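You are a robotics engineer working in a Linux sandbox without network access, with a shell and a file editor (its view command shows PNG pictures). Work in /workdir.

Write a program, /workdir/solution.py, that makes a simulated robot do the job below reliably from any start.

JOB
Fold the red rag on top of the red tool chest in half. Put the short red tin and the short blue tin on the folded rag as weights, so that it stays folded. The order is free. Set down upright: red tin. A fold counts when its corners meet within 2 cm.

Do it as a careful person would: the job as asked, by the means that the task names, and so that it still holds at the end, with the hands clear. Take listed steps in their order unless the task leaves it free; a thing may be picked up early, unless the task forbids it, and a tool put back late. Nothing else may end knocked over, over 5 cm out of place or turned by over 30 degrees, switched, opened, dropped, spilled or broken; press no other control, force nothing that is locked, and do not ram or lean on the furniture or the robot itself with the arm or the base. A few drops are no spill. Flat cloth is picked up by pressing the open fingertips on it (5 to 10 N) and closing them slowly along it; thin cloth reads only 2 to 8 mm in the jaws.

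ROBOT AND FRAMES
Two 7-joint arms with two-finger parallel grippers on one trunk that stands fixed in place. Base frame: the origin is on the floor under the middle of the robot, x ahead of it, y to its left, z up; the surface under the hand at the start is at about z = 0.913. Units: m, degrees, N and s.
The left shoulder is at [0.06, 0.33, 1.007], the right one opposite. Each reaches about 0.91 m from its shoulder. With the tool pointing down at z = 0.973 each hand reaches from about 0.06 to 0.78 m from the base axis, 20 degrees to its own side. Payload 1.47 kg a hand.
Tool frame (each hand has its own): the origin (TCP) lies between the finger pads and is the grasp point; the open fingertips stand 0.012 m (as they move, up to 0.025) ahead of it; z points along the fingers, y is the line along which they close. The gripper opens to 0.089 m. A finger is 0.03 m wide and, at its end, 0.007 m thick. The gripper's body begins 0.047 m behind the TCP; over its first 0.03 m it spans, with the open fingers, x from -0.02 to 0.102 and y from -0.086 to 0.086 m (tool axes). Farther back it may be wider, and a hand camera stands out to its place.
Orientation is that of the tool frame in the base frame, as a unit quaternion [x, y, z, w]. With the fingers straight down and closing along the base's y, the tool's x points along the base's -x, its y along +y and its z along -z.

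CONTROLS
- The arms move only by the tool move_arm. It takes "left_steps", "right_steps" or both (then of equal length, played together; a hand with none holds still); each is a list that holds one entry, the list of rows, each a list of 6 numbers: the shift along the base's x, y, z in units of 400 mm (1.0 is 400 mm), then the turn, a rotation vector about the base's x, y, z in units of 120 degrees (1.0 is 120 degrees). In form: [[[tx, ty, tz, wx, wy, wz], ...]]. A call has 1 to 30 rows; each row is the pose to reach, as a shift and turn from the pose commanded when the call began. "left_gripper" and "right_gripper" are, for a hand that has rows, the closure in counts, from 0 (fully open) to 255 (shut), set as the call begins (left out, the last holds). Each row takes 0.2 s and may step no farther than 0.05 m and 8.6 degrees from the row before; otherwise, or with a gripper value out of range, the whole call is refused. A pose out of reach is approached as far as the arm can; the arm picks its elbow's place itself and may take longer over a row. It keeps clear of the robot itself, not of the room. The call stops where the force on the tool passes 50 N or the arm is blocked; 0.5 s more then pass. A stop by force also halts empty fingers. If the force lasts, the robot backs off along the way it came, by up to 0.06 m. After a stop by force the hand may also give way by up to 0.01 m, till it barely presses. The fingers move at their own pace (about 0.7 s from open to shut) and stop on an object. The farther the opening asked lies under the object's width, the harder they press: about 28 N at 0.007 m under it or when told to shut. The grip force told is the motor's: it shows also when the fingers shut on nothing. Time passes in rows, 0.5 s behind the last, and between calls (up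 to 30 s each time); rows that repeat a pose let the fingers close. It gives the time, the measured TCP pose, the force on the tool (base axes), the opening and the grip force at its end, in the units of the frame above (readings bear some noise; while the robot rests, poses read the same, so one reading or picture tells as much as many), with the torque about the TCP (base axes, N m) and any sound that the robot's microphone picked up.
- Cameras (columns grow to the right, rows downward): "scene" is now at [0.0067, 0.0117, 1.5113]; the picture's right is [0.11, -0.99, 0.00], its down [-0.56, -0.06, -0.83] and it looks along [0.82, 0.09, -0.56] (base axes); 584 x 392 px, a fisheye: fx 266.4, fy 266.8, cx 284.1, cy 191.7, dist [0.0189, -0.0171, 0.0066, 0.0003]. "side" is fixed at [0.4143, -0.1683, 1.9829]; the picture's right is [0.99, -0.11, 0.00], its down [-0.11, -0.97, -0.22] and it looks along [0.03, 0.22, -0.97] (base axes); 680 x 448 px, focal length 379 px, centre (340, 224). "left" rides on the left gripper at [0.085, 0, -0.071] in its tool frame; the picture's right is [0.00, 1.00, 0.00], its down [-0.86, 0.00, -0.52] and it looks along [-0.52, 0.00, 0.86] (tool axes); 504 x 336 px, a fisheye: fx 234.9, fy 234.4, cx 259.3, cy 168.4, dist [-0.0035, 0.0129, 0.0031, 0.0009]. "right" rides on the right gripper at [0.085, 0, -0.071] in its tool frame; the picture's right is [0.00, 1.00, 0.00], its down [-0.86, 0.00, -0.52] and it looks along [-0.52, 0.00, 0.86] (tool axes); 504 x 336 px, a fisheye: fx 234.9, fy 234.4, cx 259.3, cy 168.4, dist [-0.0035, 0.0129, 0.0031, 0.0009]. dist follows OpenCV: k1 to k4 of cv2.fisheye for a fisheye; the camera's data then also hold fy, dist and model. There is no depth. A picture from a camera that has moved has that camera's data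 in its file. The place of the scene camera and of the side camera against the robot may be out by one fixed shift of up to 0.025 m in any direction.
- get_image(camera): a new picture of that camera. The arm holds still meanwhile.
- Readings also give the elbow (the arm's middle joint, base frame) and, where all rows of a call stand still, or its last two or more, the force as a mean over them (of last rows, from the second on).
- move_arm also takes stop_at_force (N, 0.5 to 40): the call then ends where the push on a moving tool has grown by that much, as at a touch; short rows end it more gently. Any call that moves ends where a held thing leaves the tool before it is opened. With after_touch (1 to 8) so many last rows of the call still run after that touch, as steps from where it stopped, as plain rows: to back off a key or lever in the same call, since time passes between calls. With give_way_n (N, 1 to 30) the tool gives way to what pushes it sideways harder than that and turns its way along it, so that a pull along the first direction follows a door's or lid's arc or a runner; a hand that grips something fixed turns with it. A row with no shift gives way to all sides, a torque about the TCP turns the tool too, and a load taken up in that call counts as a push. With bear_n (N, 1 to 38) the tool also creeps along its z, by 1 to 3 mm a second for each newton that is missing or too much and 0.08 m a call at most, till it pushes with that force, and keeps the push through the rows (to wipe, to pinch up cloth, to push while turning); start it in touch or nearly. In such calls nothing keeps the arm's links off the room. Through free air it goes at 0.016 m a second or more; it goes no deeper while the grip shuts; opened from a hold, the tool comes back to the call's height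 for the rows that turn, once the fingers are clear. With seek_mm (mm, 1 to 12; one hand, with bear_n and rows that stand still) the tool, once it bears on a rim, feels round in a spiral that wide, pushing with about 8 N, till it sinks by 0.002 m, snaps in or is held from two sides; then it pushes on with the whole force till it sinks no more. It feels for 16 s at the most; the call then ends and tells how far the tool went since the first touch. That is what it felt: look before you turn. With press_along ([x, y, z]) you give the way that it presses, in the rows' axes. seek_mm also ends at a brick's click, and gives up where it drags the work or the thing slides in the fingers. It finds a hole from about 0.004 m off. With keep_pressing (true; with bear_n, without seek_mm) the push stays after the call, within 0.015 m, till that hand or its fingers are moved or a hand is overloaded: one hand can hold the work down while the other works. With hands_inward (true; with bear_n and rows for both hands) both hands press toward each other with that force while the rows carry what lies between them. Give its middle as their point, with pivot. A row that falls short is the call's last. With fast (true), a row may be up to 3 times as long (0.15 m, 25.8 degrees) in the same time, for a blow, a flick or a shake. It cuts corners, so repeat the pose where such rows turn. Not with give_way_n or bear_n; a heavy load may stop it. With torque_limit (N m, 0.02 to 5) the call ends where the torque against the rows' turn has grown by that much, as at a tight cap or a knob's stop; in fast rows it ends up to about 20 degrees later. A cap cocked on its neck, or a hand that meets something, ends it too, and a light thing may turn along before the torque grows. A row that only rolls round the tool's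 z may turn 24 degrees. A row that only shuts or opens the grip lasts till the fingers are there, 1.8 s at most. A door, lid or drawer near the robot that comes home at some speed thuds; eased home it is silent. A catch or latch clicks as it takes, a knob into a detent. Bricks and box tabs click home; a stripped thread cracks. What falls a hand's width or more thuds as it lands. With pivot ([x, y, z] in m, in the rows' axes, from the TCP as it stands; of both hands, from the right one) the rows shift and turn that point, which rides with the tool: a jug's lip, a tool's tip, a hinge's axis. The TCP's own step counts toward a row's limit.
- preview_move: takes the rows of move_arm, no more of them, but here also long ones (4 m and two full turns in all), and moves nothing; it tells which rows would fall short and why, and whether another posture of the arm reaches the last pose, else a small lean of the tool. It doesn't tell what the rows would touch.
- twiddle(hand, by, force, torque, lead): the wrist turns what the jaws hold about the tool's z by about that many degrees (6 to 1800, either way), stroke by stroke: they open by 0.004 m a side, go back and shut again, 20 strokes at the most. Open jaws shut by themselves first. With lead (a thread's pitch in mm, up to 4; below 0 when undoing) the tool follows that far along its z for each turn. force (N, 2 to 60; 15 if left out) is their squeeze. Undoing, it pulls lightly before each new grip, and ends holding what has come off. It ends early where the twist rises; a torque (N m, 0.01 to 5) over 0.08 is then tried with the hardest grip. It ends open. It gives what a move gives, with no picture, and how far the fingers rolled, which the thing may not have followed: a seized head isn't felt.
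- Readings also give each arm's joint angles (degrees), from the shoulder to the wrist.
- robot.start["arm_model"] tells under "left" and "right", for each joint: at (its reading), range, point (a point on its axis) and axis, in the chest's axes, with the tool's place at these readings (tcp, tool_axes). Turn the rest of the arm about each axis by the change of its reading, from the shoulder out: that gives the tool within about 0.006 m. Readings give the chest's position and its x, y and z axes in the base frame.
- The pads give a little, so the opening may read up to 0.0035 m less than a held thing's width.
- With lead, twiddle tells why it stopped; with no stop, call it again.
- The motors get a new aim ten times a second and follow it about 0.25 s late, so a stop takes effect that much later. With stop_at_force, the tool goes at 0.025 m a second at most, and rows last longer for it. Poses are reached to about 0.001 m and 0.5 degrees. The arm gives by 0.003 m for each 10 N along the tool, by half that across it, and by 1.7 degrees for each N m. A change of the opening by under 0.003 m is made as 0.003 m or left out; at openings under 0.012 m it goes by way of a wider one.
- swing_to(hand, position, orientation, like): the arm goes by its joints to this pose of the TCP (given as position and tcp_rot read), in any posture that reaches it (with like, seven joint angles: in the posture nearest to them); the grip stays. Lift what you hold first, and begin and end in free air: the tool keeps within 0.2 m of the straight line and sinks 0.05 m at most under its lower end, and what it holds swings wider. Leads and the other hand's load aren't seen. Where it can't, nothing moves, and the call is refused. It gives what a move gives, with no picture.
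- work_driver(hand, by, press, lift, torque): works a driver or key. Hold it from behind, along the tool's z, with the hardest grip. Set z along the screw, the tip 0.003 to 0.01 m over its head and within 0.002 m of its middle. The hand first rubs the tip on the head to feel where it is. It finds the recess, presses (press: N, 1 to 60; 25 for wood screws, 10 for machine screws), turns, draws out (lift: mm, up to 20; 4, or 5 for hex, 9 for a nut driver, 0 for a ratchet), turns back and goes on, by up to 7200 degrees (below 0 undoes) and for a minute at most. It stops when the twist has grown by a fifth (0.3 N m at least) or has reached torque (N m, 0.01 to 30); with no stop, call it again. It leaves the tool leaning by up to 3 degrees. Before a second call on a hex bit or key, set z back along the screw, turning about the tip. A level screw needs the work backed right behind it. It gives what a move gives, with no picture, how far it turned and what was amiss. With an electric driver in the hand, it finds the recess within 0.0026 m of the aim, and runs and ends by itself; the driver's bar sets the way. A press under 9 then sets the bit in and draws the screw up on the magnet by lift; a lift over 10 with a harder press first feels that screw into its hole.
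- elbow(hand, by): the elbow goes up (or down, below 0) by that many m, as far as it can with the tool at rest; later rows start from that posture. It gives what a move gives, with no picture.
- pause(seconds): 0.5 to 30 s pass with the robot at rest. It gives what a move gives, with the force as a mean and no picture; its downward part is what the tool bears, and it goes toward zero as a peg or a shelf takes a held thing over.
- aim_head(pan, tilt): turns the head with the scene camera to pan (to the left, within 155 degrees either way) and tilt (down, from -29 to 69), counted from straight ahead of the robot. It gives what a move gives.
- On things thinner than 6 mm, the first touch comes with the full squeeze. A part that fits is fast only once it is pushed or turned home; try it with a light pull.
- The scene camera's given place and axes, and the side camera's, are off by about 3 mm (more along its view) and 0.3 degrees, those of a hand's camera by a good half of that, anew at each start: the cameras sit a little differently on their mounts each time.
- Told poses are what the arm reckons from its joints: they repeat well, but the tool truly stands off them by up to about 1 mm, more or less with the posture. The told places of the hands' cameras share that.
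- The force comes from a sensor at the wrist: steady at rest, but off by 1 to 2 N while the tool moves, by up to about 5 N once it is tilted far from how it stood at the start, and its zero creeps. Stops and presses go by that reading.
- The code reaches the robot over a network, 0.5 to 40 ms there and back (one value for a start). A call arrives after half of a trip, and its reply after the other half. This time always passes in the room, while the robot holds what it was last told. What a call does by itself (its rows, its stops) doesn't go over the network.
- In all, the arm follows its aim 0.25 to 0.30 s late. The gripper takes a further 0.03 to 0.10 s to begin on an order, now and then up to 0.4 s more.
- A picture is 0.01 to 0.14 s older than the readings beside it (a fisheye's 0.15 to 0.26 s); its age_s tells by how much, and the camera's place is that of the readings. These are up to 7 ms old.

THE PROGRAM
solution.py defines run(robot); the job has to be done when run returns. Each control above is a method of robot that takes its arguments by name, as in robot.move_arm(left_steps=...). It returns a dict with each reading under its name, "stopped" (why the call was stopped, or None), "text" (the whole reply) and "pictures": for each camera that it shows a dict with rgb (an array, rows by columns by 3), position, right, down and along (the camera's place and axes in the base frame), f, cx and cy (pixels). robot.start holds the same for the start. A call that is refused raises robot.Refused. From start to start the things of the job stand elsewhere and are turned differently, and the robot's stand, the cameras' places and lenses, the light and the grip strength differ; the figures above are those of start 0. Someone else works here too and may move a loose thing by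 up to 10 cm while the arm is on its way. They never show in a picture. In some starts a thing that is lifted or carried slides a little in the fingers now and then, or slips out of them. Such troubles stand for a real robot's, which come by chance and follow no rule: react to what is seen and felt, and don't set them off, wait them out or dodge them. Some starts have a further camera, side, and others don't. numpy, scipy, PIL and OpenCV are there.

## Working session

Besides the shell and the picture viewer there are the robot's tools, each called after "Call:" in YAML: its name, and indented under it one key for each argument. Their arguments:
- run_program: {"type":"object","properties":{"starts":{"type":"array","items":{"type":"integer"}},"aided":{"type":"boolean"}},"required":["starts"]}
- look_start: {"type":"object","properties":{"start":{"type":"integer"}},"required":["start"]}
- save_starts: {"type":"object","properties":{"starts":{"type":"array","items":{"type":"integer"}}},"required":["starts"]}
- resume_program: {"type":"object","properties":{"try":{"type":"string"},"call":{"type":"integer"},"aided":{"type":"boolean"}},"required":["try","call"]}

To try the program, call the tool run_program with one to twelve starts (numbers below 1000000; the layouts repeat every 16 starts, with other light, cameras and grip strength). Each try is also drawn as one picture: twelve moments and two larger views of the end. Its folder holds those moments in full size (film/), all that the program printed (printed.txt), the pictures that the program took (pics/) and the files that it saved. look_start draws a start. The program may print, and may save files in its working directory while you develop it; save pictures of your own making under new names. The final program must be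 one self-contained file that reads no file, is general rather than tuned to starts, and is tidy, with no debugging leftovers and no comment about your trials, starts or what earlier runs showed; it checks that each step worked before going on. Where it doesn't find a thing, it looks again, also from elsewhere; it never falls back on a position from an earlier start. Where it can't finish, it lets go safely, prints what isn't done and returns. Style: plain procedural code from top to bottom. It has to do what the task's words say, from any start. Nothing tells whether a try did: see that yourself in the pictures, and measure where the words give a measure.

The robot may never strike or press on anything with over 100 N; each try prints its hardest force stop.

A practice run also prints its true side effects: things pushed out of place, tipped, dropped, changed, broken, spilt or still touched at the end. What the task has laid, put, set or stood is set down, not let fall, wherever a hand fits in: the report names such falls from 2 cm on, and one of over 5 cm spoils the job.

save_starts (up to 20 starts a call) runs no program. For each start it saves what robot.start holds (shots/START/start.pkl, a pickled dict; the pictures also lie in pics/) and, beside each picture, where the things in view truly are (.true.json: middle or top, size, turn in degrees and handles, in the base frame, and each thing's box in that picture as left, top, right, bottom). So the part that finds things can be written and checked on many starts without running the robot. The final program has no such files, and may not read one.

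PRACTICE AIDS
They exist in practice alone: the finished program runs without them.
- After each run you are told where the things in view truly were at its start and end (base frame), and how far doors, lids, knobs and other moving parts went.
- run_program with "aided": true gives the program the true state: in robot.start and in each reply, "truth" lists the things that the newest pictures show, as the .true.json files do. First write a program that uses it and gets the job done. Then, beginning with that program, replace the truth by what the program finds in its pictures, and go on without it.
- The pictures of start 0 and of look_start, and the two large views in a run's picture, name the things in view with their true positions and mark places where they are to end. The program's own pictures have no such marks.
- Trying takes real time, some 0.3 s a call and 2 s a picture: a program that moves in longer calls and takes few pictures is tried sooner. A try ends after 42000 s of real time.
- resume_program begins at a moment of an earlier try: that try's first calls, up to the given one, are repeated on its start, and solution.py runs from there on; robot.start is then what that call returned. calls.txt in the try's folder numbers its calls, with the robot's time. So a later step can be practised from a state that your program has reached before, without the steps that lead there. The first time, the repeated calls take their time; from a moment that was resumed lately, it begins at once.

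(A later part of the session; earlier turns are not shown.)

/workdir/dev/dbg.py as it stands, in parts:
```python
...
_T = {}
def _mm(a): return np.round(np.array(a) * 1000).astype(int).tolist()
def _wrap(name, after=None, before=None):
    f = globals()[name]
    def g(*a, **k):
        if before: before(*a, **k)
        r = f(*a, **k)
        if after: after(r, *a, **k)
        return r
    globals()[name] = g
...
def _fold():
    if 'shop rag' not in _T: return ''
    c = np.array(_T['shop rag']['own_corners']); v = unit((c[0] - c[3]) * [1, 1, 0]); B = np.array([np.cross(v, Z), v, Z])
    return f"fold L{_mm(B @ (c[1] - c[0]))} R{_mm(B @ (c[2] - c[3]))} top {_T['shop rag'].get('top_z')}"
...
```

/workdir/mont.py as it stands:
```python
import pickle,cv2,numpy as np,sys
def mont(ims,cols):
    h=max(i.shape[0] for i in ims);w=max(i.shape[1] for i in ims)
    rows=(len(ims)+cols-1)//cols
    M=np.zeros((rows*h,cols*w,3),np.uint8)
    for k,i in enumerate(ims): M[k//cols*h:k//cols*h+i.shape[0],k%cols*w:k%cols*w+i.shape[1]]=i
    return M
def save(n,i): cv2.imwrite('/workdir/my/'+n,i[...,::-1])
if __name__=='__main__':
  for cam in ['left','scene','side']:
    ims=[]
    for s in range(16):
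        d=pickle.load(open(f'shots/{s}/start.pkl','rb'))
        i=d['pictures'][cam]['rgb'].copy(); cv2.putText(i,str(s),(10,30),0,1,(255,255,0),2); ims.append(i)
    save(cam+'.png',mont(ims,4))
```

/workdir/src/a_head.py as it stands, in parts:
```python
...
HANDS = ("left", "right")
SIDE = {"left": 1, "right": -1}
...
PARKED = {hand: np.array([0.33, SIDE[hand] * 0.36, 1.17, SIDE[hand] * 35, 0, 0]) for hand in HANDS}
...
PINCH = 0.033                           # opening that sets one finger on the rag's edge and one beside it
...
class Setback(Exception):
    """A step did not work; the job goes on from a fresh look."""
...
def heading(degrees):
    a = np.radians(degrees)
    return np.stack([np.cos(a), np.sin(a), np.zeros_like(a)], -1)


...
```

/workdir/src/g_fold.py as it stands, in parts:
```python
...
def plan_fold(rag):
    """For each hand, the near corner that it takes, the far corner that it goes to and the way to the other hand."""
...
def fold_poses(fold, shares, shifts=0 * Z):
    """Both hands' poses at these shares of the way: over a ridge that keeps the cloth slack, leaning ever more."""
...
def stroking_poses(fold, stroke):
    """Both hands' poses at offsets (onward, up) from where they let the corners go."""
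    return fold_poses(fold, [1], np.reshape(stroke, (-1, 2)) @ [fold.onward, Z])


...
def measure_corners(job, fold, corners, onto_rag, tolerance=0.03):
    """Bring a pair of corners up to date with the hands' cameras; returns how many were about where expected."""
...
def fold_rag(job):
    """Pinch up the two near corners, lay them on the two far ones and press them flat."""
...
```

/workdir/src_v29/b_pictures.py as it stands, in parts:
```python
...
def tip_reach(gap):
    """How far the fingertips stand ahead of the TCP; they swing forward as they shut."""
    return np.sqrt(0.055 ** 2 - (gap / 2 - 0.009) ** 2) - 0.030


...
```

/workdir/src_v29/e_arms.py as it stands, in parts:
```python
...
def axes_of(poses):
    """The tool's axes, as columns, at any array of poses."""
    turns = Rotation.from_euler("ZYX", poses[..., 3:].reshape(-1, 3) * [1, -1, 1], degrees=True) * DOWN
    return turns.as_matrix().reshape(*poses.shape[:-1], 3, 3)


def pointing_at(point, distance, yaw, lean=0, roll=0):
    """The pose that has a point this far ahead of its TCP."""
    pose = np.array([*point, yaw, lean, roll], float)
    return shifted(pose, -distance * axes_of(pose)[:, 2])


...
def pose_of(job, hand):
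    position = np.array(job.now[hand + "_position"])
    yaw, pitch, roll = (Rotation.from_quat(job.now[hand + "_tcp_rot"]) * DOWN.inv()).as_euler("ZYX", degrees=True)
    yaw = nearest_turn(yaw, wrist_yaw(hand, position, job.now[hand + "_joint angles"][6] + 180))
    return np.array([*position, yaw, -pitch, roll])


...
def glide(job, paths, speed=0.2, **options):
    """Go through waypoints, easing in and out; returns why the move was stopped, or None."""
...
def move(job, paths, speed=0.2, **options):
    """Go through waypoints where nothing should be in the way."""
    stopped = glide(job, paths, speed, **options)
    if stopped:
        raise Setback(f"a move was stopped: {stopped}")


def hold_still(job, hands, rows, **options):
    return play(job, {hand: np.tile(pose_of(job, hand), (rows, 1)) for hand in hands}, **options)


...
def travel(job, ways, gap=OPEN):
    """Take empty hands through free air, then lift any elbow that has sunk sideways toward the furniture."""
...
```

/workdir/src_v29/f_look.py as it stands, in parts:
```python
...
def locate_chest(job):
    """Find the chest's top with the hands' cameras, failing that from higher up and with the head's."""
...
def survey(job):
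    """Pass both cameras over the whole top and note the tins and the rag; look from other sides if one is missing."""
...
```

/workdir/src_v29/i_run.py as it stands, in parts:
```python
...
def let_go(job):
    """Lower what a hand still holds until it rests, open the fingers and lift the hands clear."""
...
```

```bash
cd /workdir && ls; ls runs/037_start2010 runs/037_start2010/film; ls runs; cat dbg.py; grep -n "" runs/037_start2010/calls.txt | cut -c1-150 | sed -n 20,85p
```

```text
cam.py
crop.py
data.py
dev
dg.sh
el.py
fo.sh
lg.py
lib.py
mk.sh
mont.py
my
pics
runs
shots
show.py
solution.py
solution_v25.py
solution_v35.py
src
src_v22
src_v29
start0
t1.py
t10.py
t11.py
t12.py
t13.py
t2.py
t3.py
t4.py
t5.py
t6.py
t7.py
t8.py
t9.py
tr.py
tt.py
runs/037_start2010:
calls.txt
film
film.png
pics
printed.txt
solution.py

runs/037_start2010/film:
00_0s.png
01_27s.png
02_42s.png
03_60s.png
04_82s.png
05_107s.png
06_121s.png
07_152s.png
08_183s.png
09_219s.png
10_249s.png
11_284s.png
002_start3
003_start3
004_start10
004_start3
004_start5
004_start8
006_start21
006_start37
006_start5
006_start53
007_start20
007_start36
007_start4
007_start52
009_start100
009_start116
009_start20
009_start36
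009_start4
009_start52
009_start68
009_start84
010_start0
010_start1
010_start10
010_start13
010_start14
010_start15
010_start2
010_start3
010_start4
010_start5
010_start7
010_start9
011_start0
011_start1
011_start3
011_start9
012_start20
012_start36
012_start4
012_start52
012_start68
012_start84
013_start1
013_start13
013_start14
013_start3
013_start4
013_start9
014_start13
015_start13
016_start10
016_start13
016_start14
016_start4
016_start7
016_start9
017_start13
017_start14
017_start4
017_start9
018_start13
018_start14
018_start200
018_start201
018_start202
018_start204
018_start4
018_start9
019_start208
019_start210
019_start211
019_start213
019_start214
019_start215
019_start216
019_start218
019_start219
019_start220
019_start223
020_start211
021_start211
021_start227
021_start243
021_start259
021_start275
021_start291
022_start259
023_start227
024_start307
024_start308
024_start311
025_start1008
025_start1009
025_start1010
025_start1011
025_start1012
025_start1013
025_start1014
025_start1015
025_start1016
025_start1017
025_start1018
025_start1019
026_start1020
026_start1021
026_start1022
026_start1023
026_start1024
026_start1025
026_start1027
026_start1033
026_start1035
026_start1043
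026_start1059
026_start1075
027_start1035
028_start1008
029_start1024
030_start1008
030_start1010
030_start1013
030_start1014
030_start1016
030_start1017
030_start1020
030_start1025
030_start1035
030_start227
031_start1008
031_start1035
032_start1035
033_start1008
034_start1075
035_start2000
035_start2001
036_start2002
036_start2003
036_start2004
036_start2005
036_start2006
036_start2007
036_start2008
037_start2009
037_start2010
037_start2011
037_start2012
037_start2013
037_start2014
037_start2015
20:20 31.0 s get_image
21:21 35.3 s move_arm
22:22 37.6 s move_arm
23:23 40.1 s move_arm
24:24 41.7 s move_arm
25:25 43.5 s move_arm
26:26 45.3 s move_arm
27:27 46.9 s move_arm
28:28 49.6 s move_arm
29:29 52.2 s move_arm
30:30 55.8 s move_arm
31:31 59.6 s move_arm
32:32 59.6 s get_image
33:33 59.7 s get_image
34:34 62.1 s move_arm
35:35 62.1 s get_image
36:36 62.2 s get_image
37:37 64.7 s move_arm
38:38 64.7 s get_image
39:39 64.8 s get_image
40:40 67.2 s move_arm
41:41 67.2 s get_image
42:42 67.3 s get_image
43:43 74.0 s move_arm
44:44 77.4 s move_arm
45:45 77.4 s get_image
46:46 77.5 s get_image
47:47 81.8 s move_arm
48:48 84.0 s move_arm
49:49 86.5 s move_arm
50:50 92.7 s move_arm
51:51 92.7 s get_image
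52:52 92.8 s get_image
53:53 95.7 s move_arm
54:54 97.3 s move_arm
55:55 100.1 s move_arm
56:56 102.2 s move_arm
57:57 104.6 s move_arm
58:58 106.8 s move_arm
59:59 111.0 s move_arm
60:60 111.0 s get_image
61:61 111.1 s get_image
62:62 115.1 s move_arm
63:63 118.9 s move_arm
64:64 118.9 s get_image
65:65 119.0 s get_image
66:66 121.4 s move_arm
67:67 121.4 s get_image
68:68 121.5 s get_image
69:69 123.9 s move_arm
70:70 123.9 s get_image
71:71 124.0 s get_image
72:72 126.5 s move_arm
73:73 126.5 s get_image
74:74 126.6 s get_image
75:75 133.2 s move_arm
76:76 134.1 s preview_move
77:77 135.0 s preview_move
78:78 138.6 s move_arm
79:79 138.6 s preview_move
80:80 138.7 s get_image
81:81 142.9 s move_arm
82:82 144.9 s move_arm
83:83 148.7 s move_arm
84:84 152.3 s move_arm
85:85 156.9 s move_armcat: dbg.py: No such file or directory
```

```bash
cd /workdir; ls dev; cat mk.sh; cat dev/dbg.py; cat fo.sh; ls runs/037_start2010/pics | grep png | tr '\n' ' '
```

```text
d1.py
dbg.py
e1.py
e10.py
e11.py
e2.py
e3.py
e4.py
e5.py
e7.py
e8.py
e9.py
f1.py
f2.py
keys.py
lib0.py
mk.py
#!/bin/bash
# mk.sh [extra dev files]
cd /workdir; python3 - "$@" <<'P'
import sys,glob
s='\n\n'.join(open(f).read() for f in sorted(glob.glob('src/*.py')))
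open('solution.py','w').write(s+''.join(open('dev/'+a).read() for a in sys.argv[1:]))
P


# ---- debugging only
import time as _time
_T = {}
def _mm(a): return np.round(np.array(a) * 1000).astype(int).tolist()
def _wrap(name, after=None, before=None):
    f = globals()[name]
    def g(*a, **k):
        if before: before(*a, **k)
        r = f(*a, **k)
        if after: after(r, *a, **k)
        return r
    globals()[name] = g
_NAMES = {'red': 'paste tin', 'blue': 'tips tin', 'grey': 'wax tin'}
_LOG = []
class _Spy:
    def __init__(s, r): s.r = r; s.start = r.start; s.Refused = r.Refused
    def __getattr__(s, n):
        def f(**k):
            r = getattr(s.r, n)(**k)
            if n == 'get_image':
                for t in r.get('truth') or []: _T[t['name']] = t
            _LOG.append((n, {a: b for a, b in k.items() if 'steps' not in a}, {a: b for a, b in r.items() if a != 'pictures'}))
            return r
        return f
def _note(*a):
    with open('debug.txt', 'a') as f: print(len(_LOG), *a, file=f)
def _fold():
    if 'shop rag' not in _T: return ''
    c = np.array(_T['shop rag']['own_corners']); v = unit((c[0] - c[3]) * [1, 1, 0]); B = np.array([np.cross(v, Z), v, Z])
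    return f"fold L{_mm(B @ (c[1] - c[0]))} R{_mm(B @ (c[2] - c[3]))} top {_T['shop rag'].get('top_z')}"
def _sv(r, job):
    _note('survey', *[f"{n}{'~' * t.lying} {t.score:.2f} {_mm(t.centre[:2] - (_T[_NAMES[n]]['centre'][:2] if _NAMES[n] in _T else 0))}" for n, t in job.tins.items()],
          'sides', _mm(flat_distance(job.rag.corners, np.roll(job.rag.corners, 1, 0))), f'{job.rag.area:.4f}', _fold())
_wrap('survey', _sv)
def _sc(r, view, guess, sides):
    if r is None: return _note('corner None')
    c = np.array(_T['shop rag']['own_corners']) if 'shop rag' in _T else np.array([guess] * 4)
    c = c[[1, 2]] if sides[0][0] > 0 else c[[0, 3]]
    _note('corner err(in,in)', _mm(np.array(sides) @ (r - c[flat_distance(c, r).argmin()])), 'from guess', _mm(np.array(sides) @ (r - guess)))
_wrap('sharpen_corner', _sc)
_wrap('refit_tin', lambda r, views, tin: _note('refit', tin.name, f'{r.score:.2f}', _mm((r.centre - tin.centre)[:2])))
_wrap('lid_evidence', lambda r, view, tin: _note('lid', np.round(tin.axis, 2), f'{r:.3f}'))
_wrap('can_follow', lambda r, job, hand, path: r or _note('preview no', hand, np.round(path[-1], 2).tolist(), _LOG[-1][2]["text"][:60] + _LOG[-1][2]["text"][-150:].replace('\n', ' ')))
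_wrap('fold_rag', lambda r, job: _note('folded', job.fold_is_off, _fold()))
_wrap('transfer', before=lambda job, p: _note('transfer', p.tin.name, p.hand, np.round(p.pick[:5], 3).tolist(), np.round(p.place[:5], 3).tolist(), f'merit {p.merit:.3f} lift', _mm(p.path[:, 2].max() - p.pick[2])))
_wrap('play', lambda r, job, rows, **k: r and _note('stop', r[:90], *[(h, job.now[h + '_position'], job.now[h + '_force'], job.now[h + '_finger_gap']) for h in rows]))
_run = run
def run(robot):
    import pickle
    try: _run(_Spy(robot))
    finally:
        _note('end', _fold()); pickle.dump(_LOG, open('log.pkl', 'wb'))
_wrap('unwind', lambda r, job, hand: _LOG[-1][0] == 'swing_to' and _LOG[-1][1]['hand'] == hand and _note('swung', hand, job.now[hand + '_joint angles'], _LOG[-1][2]['stopped']))
for d in runs/$1_*; do echo $d; grep -v "end fold" $d/debug.txt | sed 's/corner err(in,in)/c/; s/from guess/g/' | awk '/^[0-9]+ c/{printf "%s; ",$0; next}{print}'; done
000_left.png 000_right.png 000_scene.png 000_side.png 001_left.png 002_right.png 007_left.png 008_right.png 010_left.png 011_right.png 014_left.png 015_right.png 017_left.png 018_right.png 022_left.png 023_right.png 040_left.png 041_right.png 043_left.png 044_right.png 047_left.png 048_right.png 050_left.png 051_right.png 055_left.png 056_right.png 063_left.png 064_right.png 074_left.png 075_right.png 079_left.png 080_right.png 083_left.png 084_right.png 086_left.png 087_right.png 089_left.png 090_right.png 097_left.png 110_left.png 111_right.png 114_left.png 115_right.png 117_left.png 118_right.png 120_left.png 121_right.png 129_left.png 140_left.png 141_right.png 143_left.png 144_right.png 146_left.png 147_right.png 149_left.png 150_right.png 156_left.png 167_left.png 168_right.png 170_left.png 171_right.png 173_left.png 174_right.png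 176_left.png 177_right.png 
```

```bash
cd /workdir; python3 - <<'E'
import cv2,numpy as np
from mont import *
ims=[cv2.imread(f'runs/037_start2010/pics/{n}.png')[...,::-1] for n in ['022_left','023_right','055_left','056_right','063_left','064_right','074_left','075_right']]
save('c2010.png',mont(ims,2))
E
```

```text
(no output)
```

View /workdir/my/c2010.png

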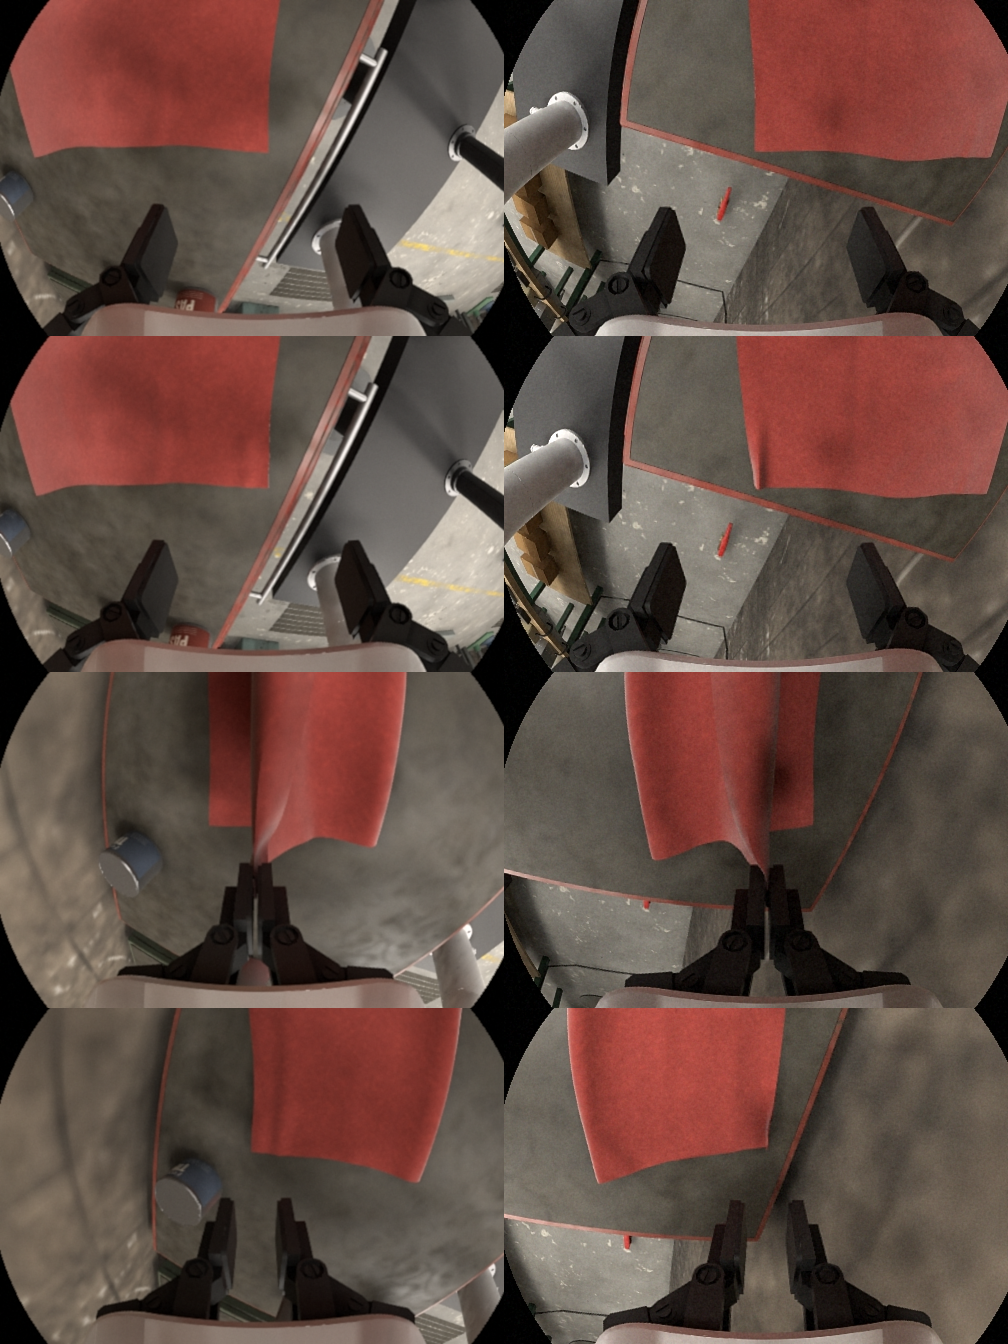

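```bash
cd /workdir && cat dev/e11.py; echo -----; cat dev/e10.py; echo ----; for d in runs/030_* runs/031_*; do echo $d; cat $d/debug.txt | cut -c1-200; done | head -120
```

```text
def _run(robot):
    job = SimpleNamespace(robot=robot, now=dict(robot.start), top=None, tins={})
    locate_chest(job); survey(job); fold_rag(job); a = _fold()
    hold_still(job, HANDS, 30)
    look(job, 'left'); print(_fold(), job.fold_is_off)
-----

def _run(robot):
    job = SimpleNamespace(robot=robot, now=dict(robot.start))
    P = {h: pose_of(job, h) for h in HANDS}; on = heading(P['left'][3] - 90)
    glide(job, {h: shifted(P[h], np.array([0.012 * Z, 0.012 * Z + 0.010 * on])) for h in HANDS}, 0.025)
    hold_still(job, HANDS, 8, bear_n=6, press_along=[0, 0, -1])
    print([_mm(pose_of(job, h)[:3] - P[h][:3]) for h in HANDS])
    move(job, {h: shifted(P[h], np.array([0.03 * Z + 0.010 * on, 0.09 * Z - 0.03 * on])) for h in HANDS}, 0.04)
    hold_still(job, HANDS, 20)
    look(job, 'left'); print(_fold())
----
runs/030_start1008
2 end fold L[-302, -6, 0] R[-302, -6, 0] top 0.916
runs/030_start1010
2 end fold L[-302, -6, 0] R[-303, -7, 0] top 0.916
runs/030_start1013
2 end fold L[-302, -6, 0] R[-302, -6, 0] top 0.916
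runs/030_start1014
2 end fold L[-302, -6, 0] R[-302, -6, 0] top 0.916
runs/030_start1016
2 end fold L[-302, -6, 0] R[-302, -6, 0] top 0.916
runs/030_start1017
2 end fold L[-302, -6, 0] R[-303, -7, 0] top 0.916
runs/030_start1020
2 end fold L[-302, -6, 0] R[-302, -6, 0] top 0.916
runs/030_start1025
2 end fold L[-302, -6, 0] R[-303, -7, 0] top 0.916
runs/030_start1035
2 end fold L[-302, -6, 0] R[-302, -6, 0] top 0.916
runs/030_start227
2 end fold L[-302, -6, 0] R[-302, -6, 0] top 0.916
runs/031_start1008
17 swung left [0.3, -35.4, -3.8, 114.5, -2.2, 100.8, -148.4] None
17 survey blue 0.53 [1, -4] red 0.52 [-1, -2] grey 0.49 [2, -2] sides [299, 297, 300, 296] 0.0889 fold L[-302, -6, 0] R[-302, -6, 0] top 0.916
19 corner err(in,in) [2, 0] from guess [0, -4]
20 corner err(in,in) [-2, 0] from guess [-2, -1]
25 corner err(in,in) [-1, -1] from guess [-5, 0]
26 corner err(in,in) [3, 0] from guess [8, -4]
34 corner err(in,in) [-1, -1] from guess [-1, -4]
35 corner err(in,in) [-3, -4] from guess [2, 1]
35 folded False fold L[-4, -6, 9] R[3, -2, 8] top 0.926
37 end fold L[-4, -6, 9] R[3, -2, 8] top 0.926
runs/031_start1035
4 swung right [0.2, -35.4, -3.7, 114.5, -2.4, 100.9, -148.4] None
17 survey blue 0.70 [-2, -1] red 0.67 [0, 0] grey 0.51 [-1, -1] sides [299, 297, 300, 298] 0.0888 fold L[-302, -6, 0] R[-302, -6, 0] top 0.916
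19 corner err(in,in) [3, 1] from guess [1, 1]
20 corner err(in,in) [2, 1] from guess [1, -3]
25 corner err(in,in) [-2, 1] from guess [-2, -2]
26 corner err(in,in) [-3, -1] from guess [0, -2]
34 corner err(in,in) [-2, 1] from guess [10, -1]
35 corner err(in,in) [-15, 2] from guess [-11, 2]
35 folded False fold L[-10, -3, 11] R[8, 1, 9] top 0.927
37 end fold L[-10, -3, 11] R[8, 1, 9] top 0.927
```

```bash
cd /workdir && cat > dev/e12.py <<'E'

_ON = heading(np.array(19.5))
def _stage(r, job, rows, **k):
    if not getattr(job, 'tracing', False): return
    for h in HANDS: job.robot.get_image(camera=h)
    c = np.array(_T['shop rag']['own_corners'])
    if not hasattr(job, 'c0'): job.c0 = c
    out = []
    for h, up, low in (('left', 1, 0), ('right', 2, 3)):
        B = np.array([_ON, SIDE[h] * np.cross(_ON, Z), Z]); o = job.c0[low]
        p = pose_of(job, h); g = job.now[h + '_finger_gap']; tip = p[:3] + axes_of(p)[:, 2] * tip_reach(g)
        out.append(f"{h[0]} tip{_mm(B @ (tip - o))} up{_mm(B @ (c[up] - o))} low{_mm(B @ (c[low] - o))[:2]} g{g*1000:.1f}".replace(', ', ','))
    with open('trace.txt', 'a') as f: print(*out, file=f)
_wrap('play', _stage)
def _run(robot):
    job = SimpleNamespace(robot=robot, now=dict(robot.start), top=None, tins={})
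    locate_chest(job)
    for _ in range(3):
        job.tracing = False; survey(job); job.tracing = True
        try:
            fold_rag(job); break
        except Setback as e:
            print(e); job.tracing = False; let_go(job)
    hold_still(job, HANDS, 30)
    print(_fold(), job.fold_is_off)
E
./mk.sh dbg.py e12.py; python3 -c "import solution"
```

```text
(no output)
```

Call:
run_program:
  starts: [2010,2013]
  aided: true

```text
start 2010: the program ran to its end; ended at 68 s after 62 calls; force stops 0; side effects: none; picture: runs/038_start2010/film.png
truly, at the start (base frame, m): shop rag middle [0.519, -0.001, 0.914], its own corners [[0.615, 0.199, 0.914], [0.33, 0.098, 0.914], [0.426, -0.191, 0.914], [0.711, -0.09, 0.914]], 100% lying open; mechanic's chest top top [0.52, 0.15, 0.913], turned -90.0 degrees; paste tin middle [0.345, 0.391, 0.948], turned 58.0 degrees; tips tin middle [0.671, 0.272, 0.938], turned 41.0 degrees; wax tin middle [0.48, 0.397, 0.943], turned 180.0 degrees; mechanic chest wrenches drawer middle [0.446, 0.15, 0.836], slid to 0.0 (shut 0.0, open 0.344); tee hex key middle [0.71, 0.025, 1.398], turned -90.0 degrees; tee hex key middle [0.71, -0.14, 1.395], turned -90.0 degrees; mechanic chest sockets drawer middle [0.446, 0.15, 0.761], slid to 0.0 (shut 0.0, open 0.344)
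truly, at the end (base frame, m): shop rag middle [0.601, 0.041, 0.915], its own corners [[0.629, 0.211, 0.914], [0.639, 0.207, 0.922], [0.712, -0.083, 0.92], [0.701, -0.084, 0.914]], 54% lying open; mechanic's chest top top [0.52, 0.15, 0.913], turned -90.0 degrees; paste tin middle [0.345, 0.391, 0.948], turned 58.0 degrees; tips tin middle [0.671, 0.272, 0.938], turned 41.0 degrees; mechanic chest wrenches drawer middle [0.446, 0.15, 0.836], slid to 0.0 (shut 0.0, open 0.344); wax tin middle [0.48, 0.397, 0.943], turned 180.0 degrees; mechanic chest sockets drawer middle [0.446, 0.15, 0.761], slid to 0.0 (shut 0.0, open 0.344); mechanic chest drills drawer middle [0.446, 0.15, 0.686], slid to 0.0 (shut 0.0, open 0.344); tee hex key middle [0.71, -0.14, 1.395], turned -90.0 degrees; tee hex key middle [0.71, 0.025, 1.398], turned -90.0 degrees; tee hex key middle [0.71, 0.19, 1.401], turned -90.0 degrees
truly, parts that move: mechanic chest wrenches drawer slides from 0 (shut) to 344 (open) mm: 0 at the start, 0 to 0 on the way, 0 at the end; mechanic chest sockets drawer slides from 0 (shut) to 344 (open) mm: 0 at the start, 0 to 0 on the way, 0 at the end; tip twelve drawer slides from 0 (shut) to 144 (open) mm: 0 at the start, 0 to 0 on the way, 0 at the end; tip five drawer slides from 0 (shut) to 144 (open) mm: 0 at the start, 0 to 0 on the way, 0 at the end; shroud twelve drawer slides from 0 (shut) to 144 (open) mm: 0 at the start, 0 to 0 on the way, 0 at the end; mechanic chest drills drawer slides from 0 (shut) to 344 (open) mm: 0 at the start, 0 to 0 on the way, 0 at the end; mechanic chest files drawer slides from 0 (shut) to 344 (open) mm: 0 at the start, 0 to 0 on the way, 0 at the end; mechanic chest clamps drawer slides from 0 (shut) to 344 (open) mm: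 0 at the start, 0 to 0 on the way, 0 at the end
fold L[9, -6, 8] R[11, -2, 6] top 0.926 False

start 2013: the program ran to its end; ended at 68 s after 62 calls; force stops 0; side effects: none; picture: runs/038_start2013/film.png
truly, at the start (base frame, m): shop rag middle [0.569, -0.051, 0.914], its own corners [[0.665, 0.149, 0.914], [0.38, 0.048, 0.914], [0.476, -0.241, 0.914], [0.761, -0.14, 0.914]], 100% lying open; mechanic's chest top top [0.57, 0.1, 0.913], turned -90.0 degrees; paste tin middle [0.528, 0.296, 0.948], turned 109.0 degrees; tips tin middle [0.638, 0.318, 0.938], turned 123.0 degrees; wax tin middle [0.436, 0.38, 0.943], turned 180.0 degrees; mechanic chest wrenches drawer middle [0.496, 0.1, 0.836], slid to 0.0 (shut 0.0, open 0.344); tee hex key middle [0.76, -0.025, 1.398], turned -90.0 degrees
truly, at the end (base frame, m): shop rag middle [0.65, -0.012, 0.915], its own corners [[0.673, 0.16, 0.914], [0.662, 0.147, 0.925], [0.765, -0.13, 0.923], [0.757, -0.132, 0.914]], 53% lying open; mechanic's chest top top [0.57, 0.1, 0.913], turned -90.0 degrees; paste tin middle [0.528, 0.296, 0.948], turned 109.0 degrees; tips tin middle [0.638, 0.318, 0.938], turned 123.0 degrees; mechanic chest wrenches drawer middle [0.496, 0.1, 0.836], slid to 0.0 (shut 0.0, open 0.344); mechanic chest sockets drawer middle [0.496, 0.1, 0.761], slid to 0.0 (shut 0.0, open 0.344); wax tin middle [0.436, 0.38, 0.943], turned 180.0 degrees; mechanic chest drills drawer middle [0.496, 0.1, 0.686], slid to 0.0 (shut 0.0, open 0.344); tee hex key middle [0.76, -0.19, 1.395], turned -90.0 degrees; tee hex key middle [0.76, -0.025, 1.398], turned -90.0 degrees; tee hex key middle [0.76, 0.14, 1.401], turned -90.0 degrees
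truly, parts that move: mechanic chest wrenches drawer slides from 0 (shut) to 344 (open) mm: 0 at the start, 0 to 0 on the way, 0 at the end; tip twelve drawer slides from 0 (shut) to 144 (open) mm: 0 at the start, 0 to 0 on the way, 0 at the end; tip twenty drawer slides from 0 (shut) to 144 (open) mm: 0 at the start, 0 to 0 on the way, 0 at the end; tip five drawer slides from 0 (shut) to 144 (open) mm: 0 at the start, 0 to 0 on the way, 0 at the end; mechanic chest sockets drawer slides from 0 (shut) to 344 (open) mm: 0 at the start, 0 to 0 on the way, 0 at the end; mechanic chest drills drawer slides from 0 (shut) to 344 (open) mm: 0 at the start, 0 to 0 on the way, 0 at the end; mechanic chest files drawer slides from 0 (shut) to 344 (open) mm: 0 at the start, 0 to 0 on the way, 0 at the end; mechanic chest clamps drawer slides from 0 (shut) to 344 (open) mm: 0 at the start, 0 to 0 on the way, 0 at the end
fold L[-14, -9, 11] R[8, 0, 9] top 0.927 False
```

```bash
cd /workdir && for d in runs/038_*; do echo $d; cat $d/trace.txt; grep corner $d/debug.txt; done
```

```text
runs/038_start2010
l tip[-293,10,104] up[-302,0,0] low[0,0] g88.9 r tip[-293,9,104] up[-302,0,0] low[0,0] g88.9
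l tip[-292,7,6] up[-302,0,0] low[0,0] g32.7 r tip[-294,5,6] up[-302,0,0] low[0,0] g33.1
l tip[-292,8,0] up[-303,1,0] low[0,0] g33.1 r tip[-292,6,1] up[-302,0,0] low[0,0] g33.4
l tip[-291,9,1] up[-299,5,-1] low[-17,-3] g1.9 r tip[-293,6,1] up[-293,2,0] low[-13,3] g1.9
l tip[-74,8,73] up[-78,1,64] low[-5,-5] g1.9 r tip[-74,7,72] up[-75,4,72] low[-10,6] g1.9
l tip[-20,3,22] up[-24,-4,12] low[14,-6] g1.9 r tip[-23,10,22] up[-23,6,21] low[-11,8] g1.9
l tip[-20,3,21] up[15,1,15] low[14,-6] g22.0 r tip[-23,10,22] up[-7,6,10] low[-11,8] g22.0
l tip[12,4,16] up[15,1,15] low[14,-6] g22.0 r tip[8,10,16] up[-5,6,8] low[-11,8] g22.0
l tip[13,4,5] up[17,2,16] low[17,-5] g22.4 r tip[8,10,6] up[1,5,0] low[-10,8] g22.0
l tip[23,2,14] up[21,1,11] low[14,-7] g22.0 r tip[19,9,13] up[1,7,6] low[-10,9] g22.0
l tip[23,3,4] up[28,2,0] low[18,-5] g22.4 r tip[19,10,3] up[8,7,-1] low[-9,8] g22.4
l tip[-15,1,98] up[25,0,8] low[17,-7] g22.0 r tip[-19,9,98] up[3,6,6] low[-7,9] g22.0
l tip[-15,1,98] up[25,0,8] low[17,-7] g22.0 r tip[-18,9,97] up[3,6,6] low[-7,9] g22.0
21 corner err(in,in) [3, 0] from guess [-1, -2]
22 corner err(in,in) [2, -2] from guess [-1, -4]
35 corner err(in,in) [-1, 1] from guess [2, -7]
36 corner err(in,in) [-2, -3] from guess [6, 1]
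58 corner err(in,in) [-13, 2] from guess [-22, 0]
59 corner err(in,in) [-15, -6] from guess [-3, 0]
runs/038_start2013
l tip[-293,9,103] up[-302,0,0] low[0,0] g88.7 r tip[-292,11,103] up[-302,0,0] low[0,0] g88.7
l tip[-294,8,6] up[-302,0,0] low[0,0] g32.8 r tip[-295,7,7] up[-302,0,0] low[0,0] g32.8
l tip[-293,9,0] up[-302,1,0] low[0,0] g33.2 r tip[-292,7,0] up[-301,0,0] low[0,0] g33.2
l tip[-293,9,1] up[-293,3,1] low[-15,-1] g2.0 r tip[-293,7,1] up[-293,1,0] low[-12,1] g2.0
l tip[-77,9,74] up[-77,2,74] low[-4,0] g2.0 r tip[-76,10,73] up[-76,4,73] low[-7,0] g2.0
l tip[-18,7,21] up[-18,1,21] low[3,-1] g2.0 r tip[-22,8,22] up[-23,2,21] low[-6,2] g2.0
l tip[-18,7,21] up[-7,3,13] low[3,-1] g21.9 r tip[-22,8,21] up[-6,2,11] low[-6,2] g21.9
l tip[13,8,17] up[-2,2,10] low[3,-1] g21.9 r tip[10,7,16] up[-2,2,10] low[-7,2] g21.9
l tip[13,9,7] up[-2,6,1] low[8,-6] g21.9 r tip[10,8,5] up[5,7,9] low[0,8] g22.4
l tip[24,8,14] up[-4,2,12] low[9,-6] g21.9 r tip[20,8,13] up[6,7,7] low[-4,8] g21.9
l tip[23,8,4] up[-2,3,3] low[13,-6] g22.4 r tip[20,8,4] up[11,7,-1] low[-3,7] g22.4
l tip[-13,7,98] up[-3,1,11] low[11,-8] g21.9 r tip[-17,8,96] up[7,8,9] low[-1,9] g21.9
l tip[-13,6,98] up[-3,1,11] low[11,-8] g21.9 r tip[-17,8,96] up[7,8,9] low[-1,9] g21.9
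21 corner err(in,in) [2, 2] from guess [-1, 1]
22 corner err(in,in) [2, 0] from guess [-1, -5]
35 corner err(in,in) [-1, 1] from guess [-2, -2]
36 corner err(in,in) [-1, 0] from guess [4, -3]
58 corner err(in,in) [1, 1] from guess [-1, -7]
59 corner err(in,in) [-12, -2] from guess [-5, 6]
```

```bash
cd /workdir; ls runs/038_start2013/pics | grep png | tr '\n' ' '; python3 - <<'E'
import cv2,numpy as np,glob
from mont import *
L=sorted(glob.glob('runs/038_start2013/pics/*_left.png'))[-10:]
R=sorted(glob.glob('runs/038_start2013/pics/*_right.png'))[-10:]
ims=[]
for k in (1,2,3,4):
    ims+=[cv2.imread(L[k])[...,::-1],cv2.imread(R[k])[...,::-1]]
save('c2013.png',mont(ims,2))
E
```

```text
000_left.png 000_right.png 000_scene.png 000_side.png 001_left.png 002_right.png 007_left.png 008_right.png 011_left.png 012_right.png 014_left.png 015_right.png 017_left.png 018_right.png 022_left.png 023_right.png 024_left.png 025_right.png 028_left.png 029_right.png 031_left.png 032_right.png 034_left.png 035_right.png 038_left.png 039_right.png 040_left.png 041_right.png 043_left.png 044_right.png 046_left.png 047_right.png 050_left.png 051_right.png 053_left.png 054_right.png 056_left.png 057_right.png 060_left.png 061_right.png 063_left.png 064_right.png 065_left.png 066_right.png 069_left.png 070_right.png 
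```

View /workdir/my/c2013.png

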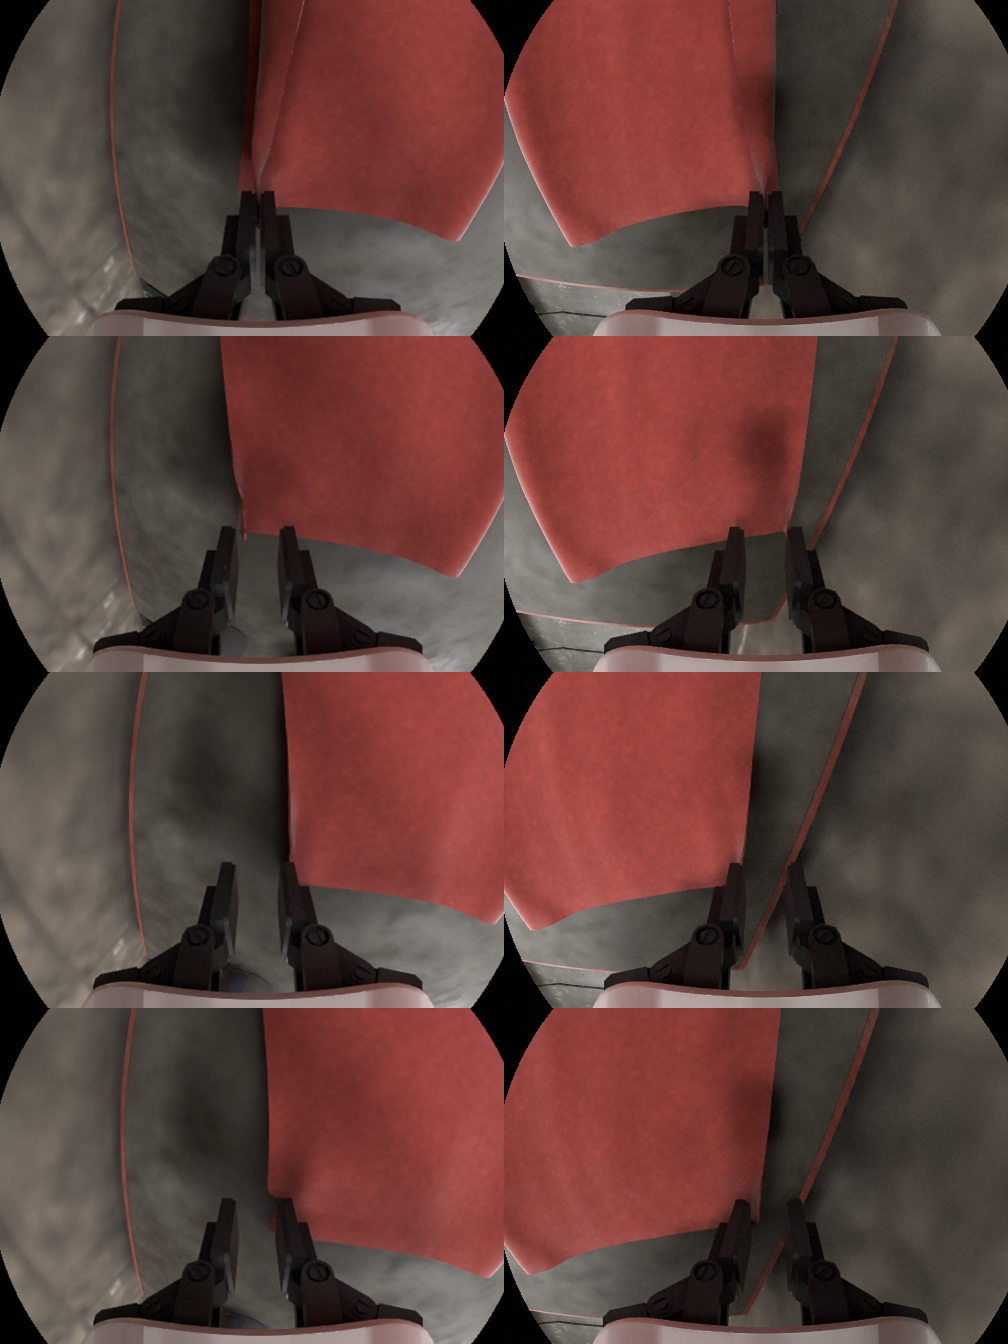

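```bash
cd /workdir && cp -r src src_v35 && cat src/g_fold.py | sed -n 55,82p >/dev/null; cat > dev/f3.py <<'E'

STROKE = ((0.026, 0), (0.032, -0.005), (0.046, -0.005))
def fold_rag(job):
    fold = plan_fold(job.rag)
    def pinched():
        return min(job.now[hand + "_finger_gap"] for hand in HANDS) > 0.0008
    travel(job, fold_poses(fold, [0], 0.09 * Z))
    if measure_corners(job, fold, fold.near, fold.onward) < 2:
        raise Setback("the rag is no longer where it was")
    move(job, fold_poses(fold, [0], 0.005 * Z), gap=PINCH, stop_at_force=8)
    hold_still(job, HANDS, 8, bear_n=7); _st(job, 'down')
    hold_still(job, HANDS, 8, bear_n=7, gap=0); _st(job, 'pinch')
    if not pinched():
        move(job, fold_poses(fold, [0], 0.005 * Z))
        raise Setback("a corner of the rag was missed")
    shares = np.linspace(0.05, 0.8, 16)
    stopped = glide(job, fold_poses(fold, shares), 0.06); _st(job, 's.8')
    measure_corners(job, fold, fold.far, -fold.onward)
    move(job, fold_poses(fold, [0.9, 1]), 0.06); _st(job, 's1')
    hold_still(job, HANDS, 3, gap=0.022); _st(job, 'open')
    glide(job, stroking_poses(fold, STROKE), 0.025, stop_at_force=12); _st(job, 'stroke')
    hold_still(job, HANDS, 8, bear_n=4, press_along=[0, 0, -1]); _st(job, 'press')
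    move(job, stroking_poses(fold, [(0.046, 0.02), (0.005, 0.08)]), 0.04); _st(job, 'end')
E
cat > dev/e13.py <<'E'

import json as _json
def _st(job, label):
    for h in HANDS: job.robot.get_image(camera=h)
    c = np.array(_T['shop rag']['own_corners'])
    row = dict(label=label, corners=c.tolist())
    for h in HANDS:
        p = pose_of(job, h); g = job.now[h + '_finger_gap']
        row[h] = dict(tip=(p[:3] + axes_of(p)[:, 2] * tip_reach(g)).tolist(), gap=g, roll=p[5], force=job.now[h + '_force'])
    with open('trace.jsonl', 'a') as f: print(_json.dumps(row), file=f)
def _run(robot):
    job = SimpleNamespace(robot=robot, now=dict(robot.start), top=None, tins={})
    locate_chest(job)
    for _ in range(3):
        survey(job)
        try:
            fold_rag(job); break
        except Setback as e:
            print(e); let_go(job)
    move(job, {h: pointing_at(PARKED[h][:3], 0, SIDE[h] * 100, 0) for h in HANDS})
E
cat > st.py <<'E'
import sys,glob,json,numpy as np
ON=np.array([np.cos(np.radians(19.5)),np.sin(np.radians(19.5)),0]);Z=np.array([0,0,1.])
def f(v): return ','.join(str(int(round(x*1000))) for x in np.atleast_1d(v))
for h,up,low,s in (('left',1,0,1),('right',2,3,-1)):
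    B=np.array([ON,s*np.cross(ON,Z),Z]); print(h)
    for d in sorted(sum([glob.glob(f'runs/{a}_*') for a in sys.argv[1:]],[])):
        out=[]
        for r in map(json.loads,open(d+'/trace.jsonl')):
            c=np.array(r['corners']);tip=np.array(r[h]['tip']);l=r['label']
            if l=='down': out.append('d'+f((B@(tip-c[up]))[:2]))
            elif l=='pinch': out.append('p'+f((B@(c[up]-tip))[[0,2]])+('' if r[h]['gap']>0.0008 else 'MISS'))
            elif l=='s.8': low8=c[low]
            elif l=='s1': out.append('creep'+f((B@(c[low]-low8))[0])+' tip'+f((B@(tip-c[low]))[:2]))
            else: out.append(l[:2]+' '+f(B@(c[up]-c[low])))
        print(d[5:].replace('_start',':'),*out,'=',f(np.linalg.norm(c[up]-c[low])))
E
./mk.sh f3.py dbg.py e13.py; python3 -c "import solution"
```

```text
(no output)
```

Call:
run_program:
  starts: [2014]
  aided: true

```text
start 2014: the program crashed; ended at 57 s after 47 calls; force stops 0; side effects: none; picture: runs/039_start2014/film.png
truly, at the start (base frame, m): shop rag middle [0.519, -0.051, 0.914], its own corners [[0.615, 0.149, 0.914], [0.33, 0.048, 0.914], [0.426, -0.241, 0.914], [0.711, -0.14, 0.914]], 100% lying open; mechanic's chest top top [0.52, 0.1, 0.913], turned -90.0 degrees; paste tin middle [0.542, 0.199, 0.948], turned -63.0 degrees; tips tin middle [0.517, 0.389, 0.938], turned -18.0 degrees; wax tin middle [0.376, 0.38, 0.943], turned 180.0 degrees; mechanic chest wrenches drawer middle [0.446, 0.1, 0.836], slid to 0.0 (shut 0.0, open 0.344); mechanic chest sockets drawer middle [0.446, 0.1, 0.761], slid to 0.0 (shut 0.0, open 0.344)
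truly, at the end (base frame, m): shop rag middle [0.598, -0.02, 0.915], its own corners [[0.627, 0.151, 0.914], [0.626, 0.145, 0.926], [0.701, -0.145, 0.925], [0.702, -0.144, 0.914]], 53% lying open; mechanic's chest top top [0.52, 0.1, 0.913], turned -90.0 degrees; paste tin middle [0.542, 0.199, 0.948], turned -63.0 degrees; tips tin middle [0.517, 0.389, 0.938], turned -18.0 degrees; mechanic chest wrenches drawer middle [0.446, 0.1, 0.836], slid to 0.0 (shut 0.0, open 0.344); mechanic chest sockets drawer middle [0.446, 0.1, 0.761], slid to 0.0 (shut 0.0, open 0.344); wax tin middle [0.376, 0.38, 0.943], turned 180.0 degrees; mechanic chest drills drawer middle [0.446, 0.1, 0.686], slid to 0.0 (shut 0.0, open 0.344); tee hex key middle [0.71, -0.19, 1.395], turned -90.0 degrees; tee hex key middle [0.71, 0.14, 1.401], turned -90.0 degrees; tee hex key middle [0.71, -0.025, 1.398], turned -90.0 degrees
truly, parts that move: mechanic chest wrenches drawer slides from 0 (shut) to 344 (open) mm: 0 at the start, 0 to 0 on the way, 0 at the end; mechanic chest sockets drawer slides from 0 (shut) to 344 (open) mm: 0 at the start, 0 to 0 on the way, 0 at the end; tip five drawer slides from 0 (shut) to 144 (open) mm: 0 at the start, 0 to 0 on the way, 0 at the end; shroud twelve drawer slides from 0 (shut) to 144 (open) mm: 0 at the start, 0 to 0 on the way, 0 at the end; mechanic chest drills drawer slides from 0 (shut) to 344 (open) mm: 0 at the start, 0 to 0 on the way, 0 at the end; mechanic chest files drawer slides from 0 (shut) to 344 (open) mm: 0 at the start, 0 to 0 on the way, 0 at the end; mechanic chest clamps drawer slides from 0 (shut) to 344 (open) mm: 0 at the start, 0 to 0 on the way, 0 at the end
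Traceback (most recent call last):
  File "solution.py", line 1001, in run
    try: _run(_Spy(robot))
         ~~~~^^^^^^^^^^^^^
  File "solution.py", line 1021, in _run
    fold_rag(job); break
    ~~~~~~~~^^^^^
  File "solution.py", line 961, in g
    if after: after(r, *a, **k)
              ~~~~~^^^^^^^^^^^^
  File "solution.py", line 995, in <lambda>
    _wrap('fold_rag', lambda r, job: _note('folded', job.fold_is_off, _fold()))
                                                     ^^^^^^^^^^^^^^^
AttributeError: 'types.SimpleNamespace' object has no attribute 'fold_is_off'
```

```bash
cd /workdir && python3 st.py 039
```

```text
left
039:2014 d6,9 p-1,0 creep13 tip-29,9 op -9,5,13 st -4,5,13 pr 0,4,5 en -3,5,12 = 13
right
039:2014 d6,8 p-1,-1 creep0 tip-18,6 op -3,-1,11 st -1,-1,11 pr -3,-1,11 en -1,-1,11 = 11
```

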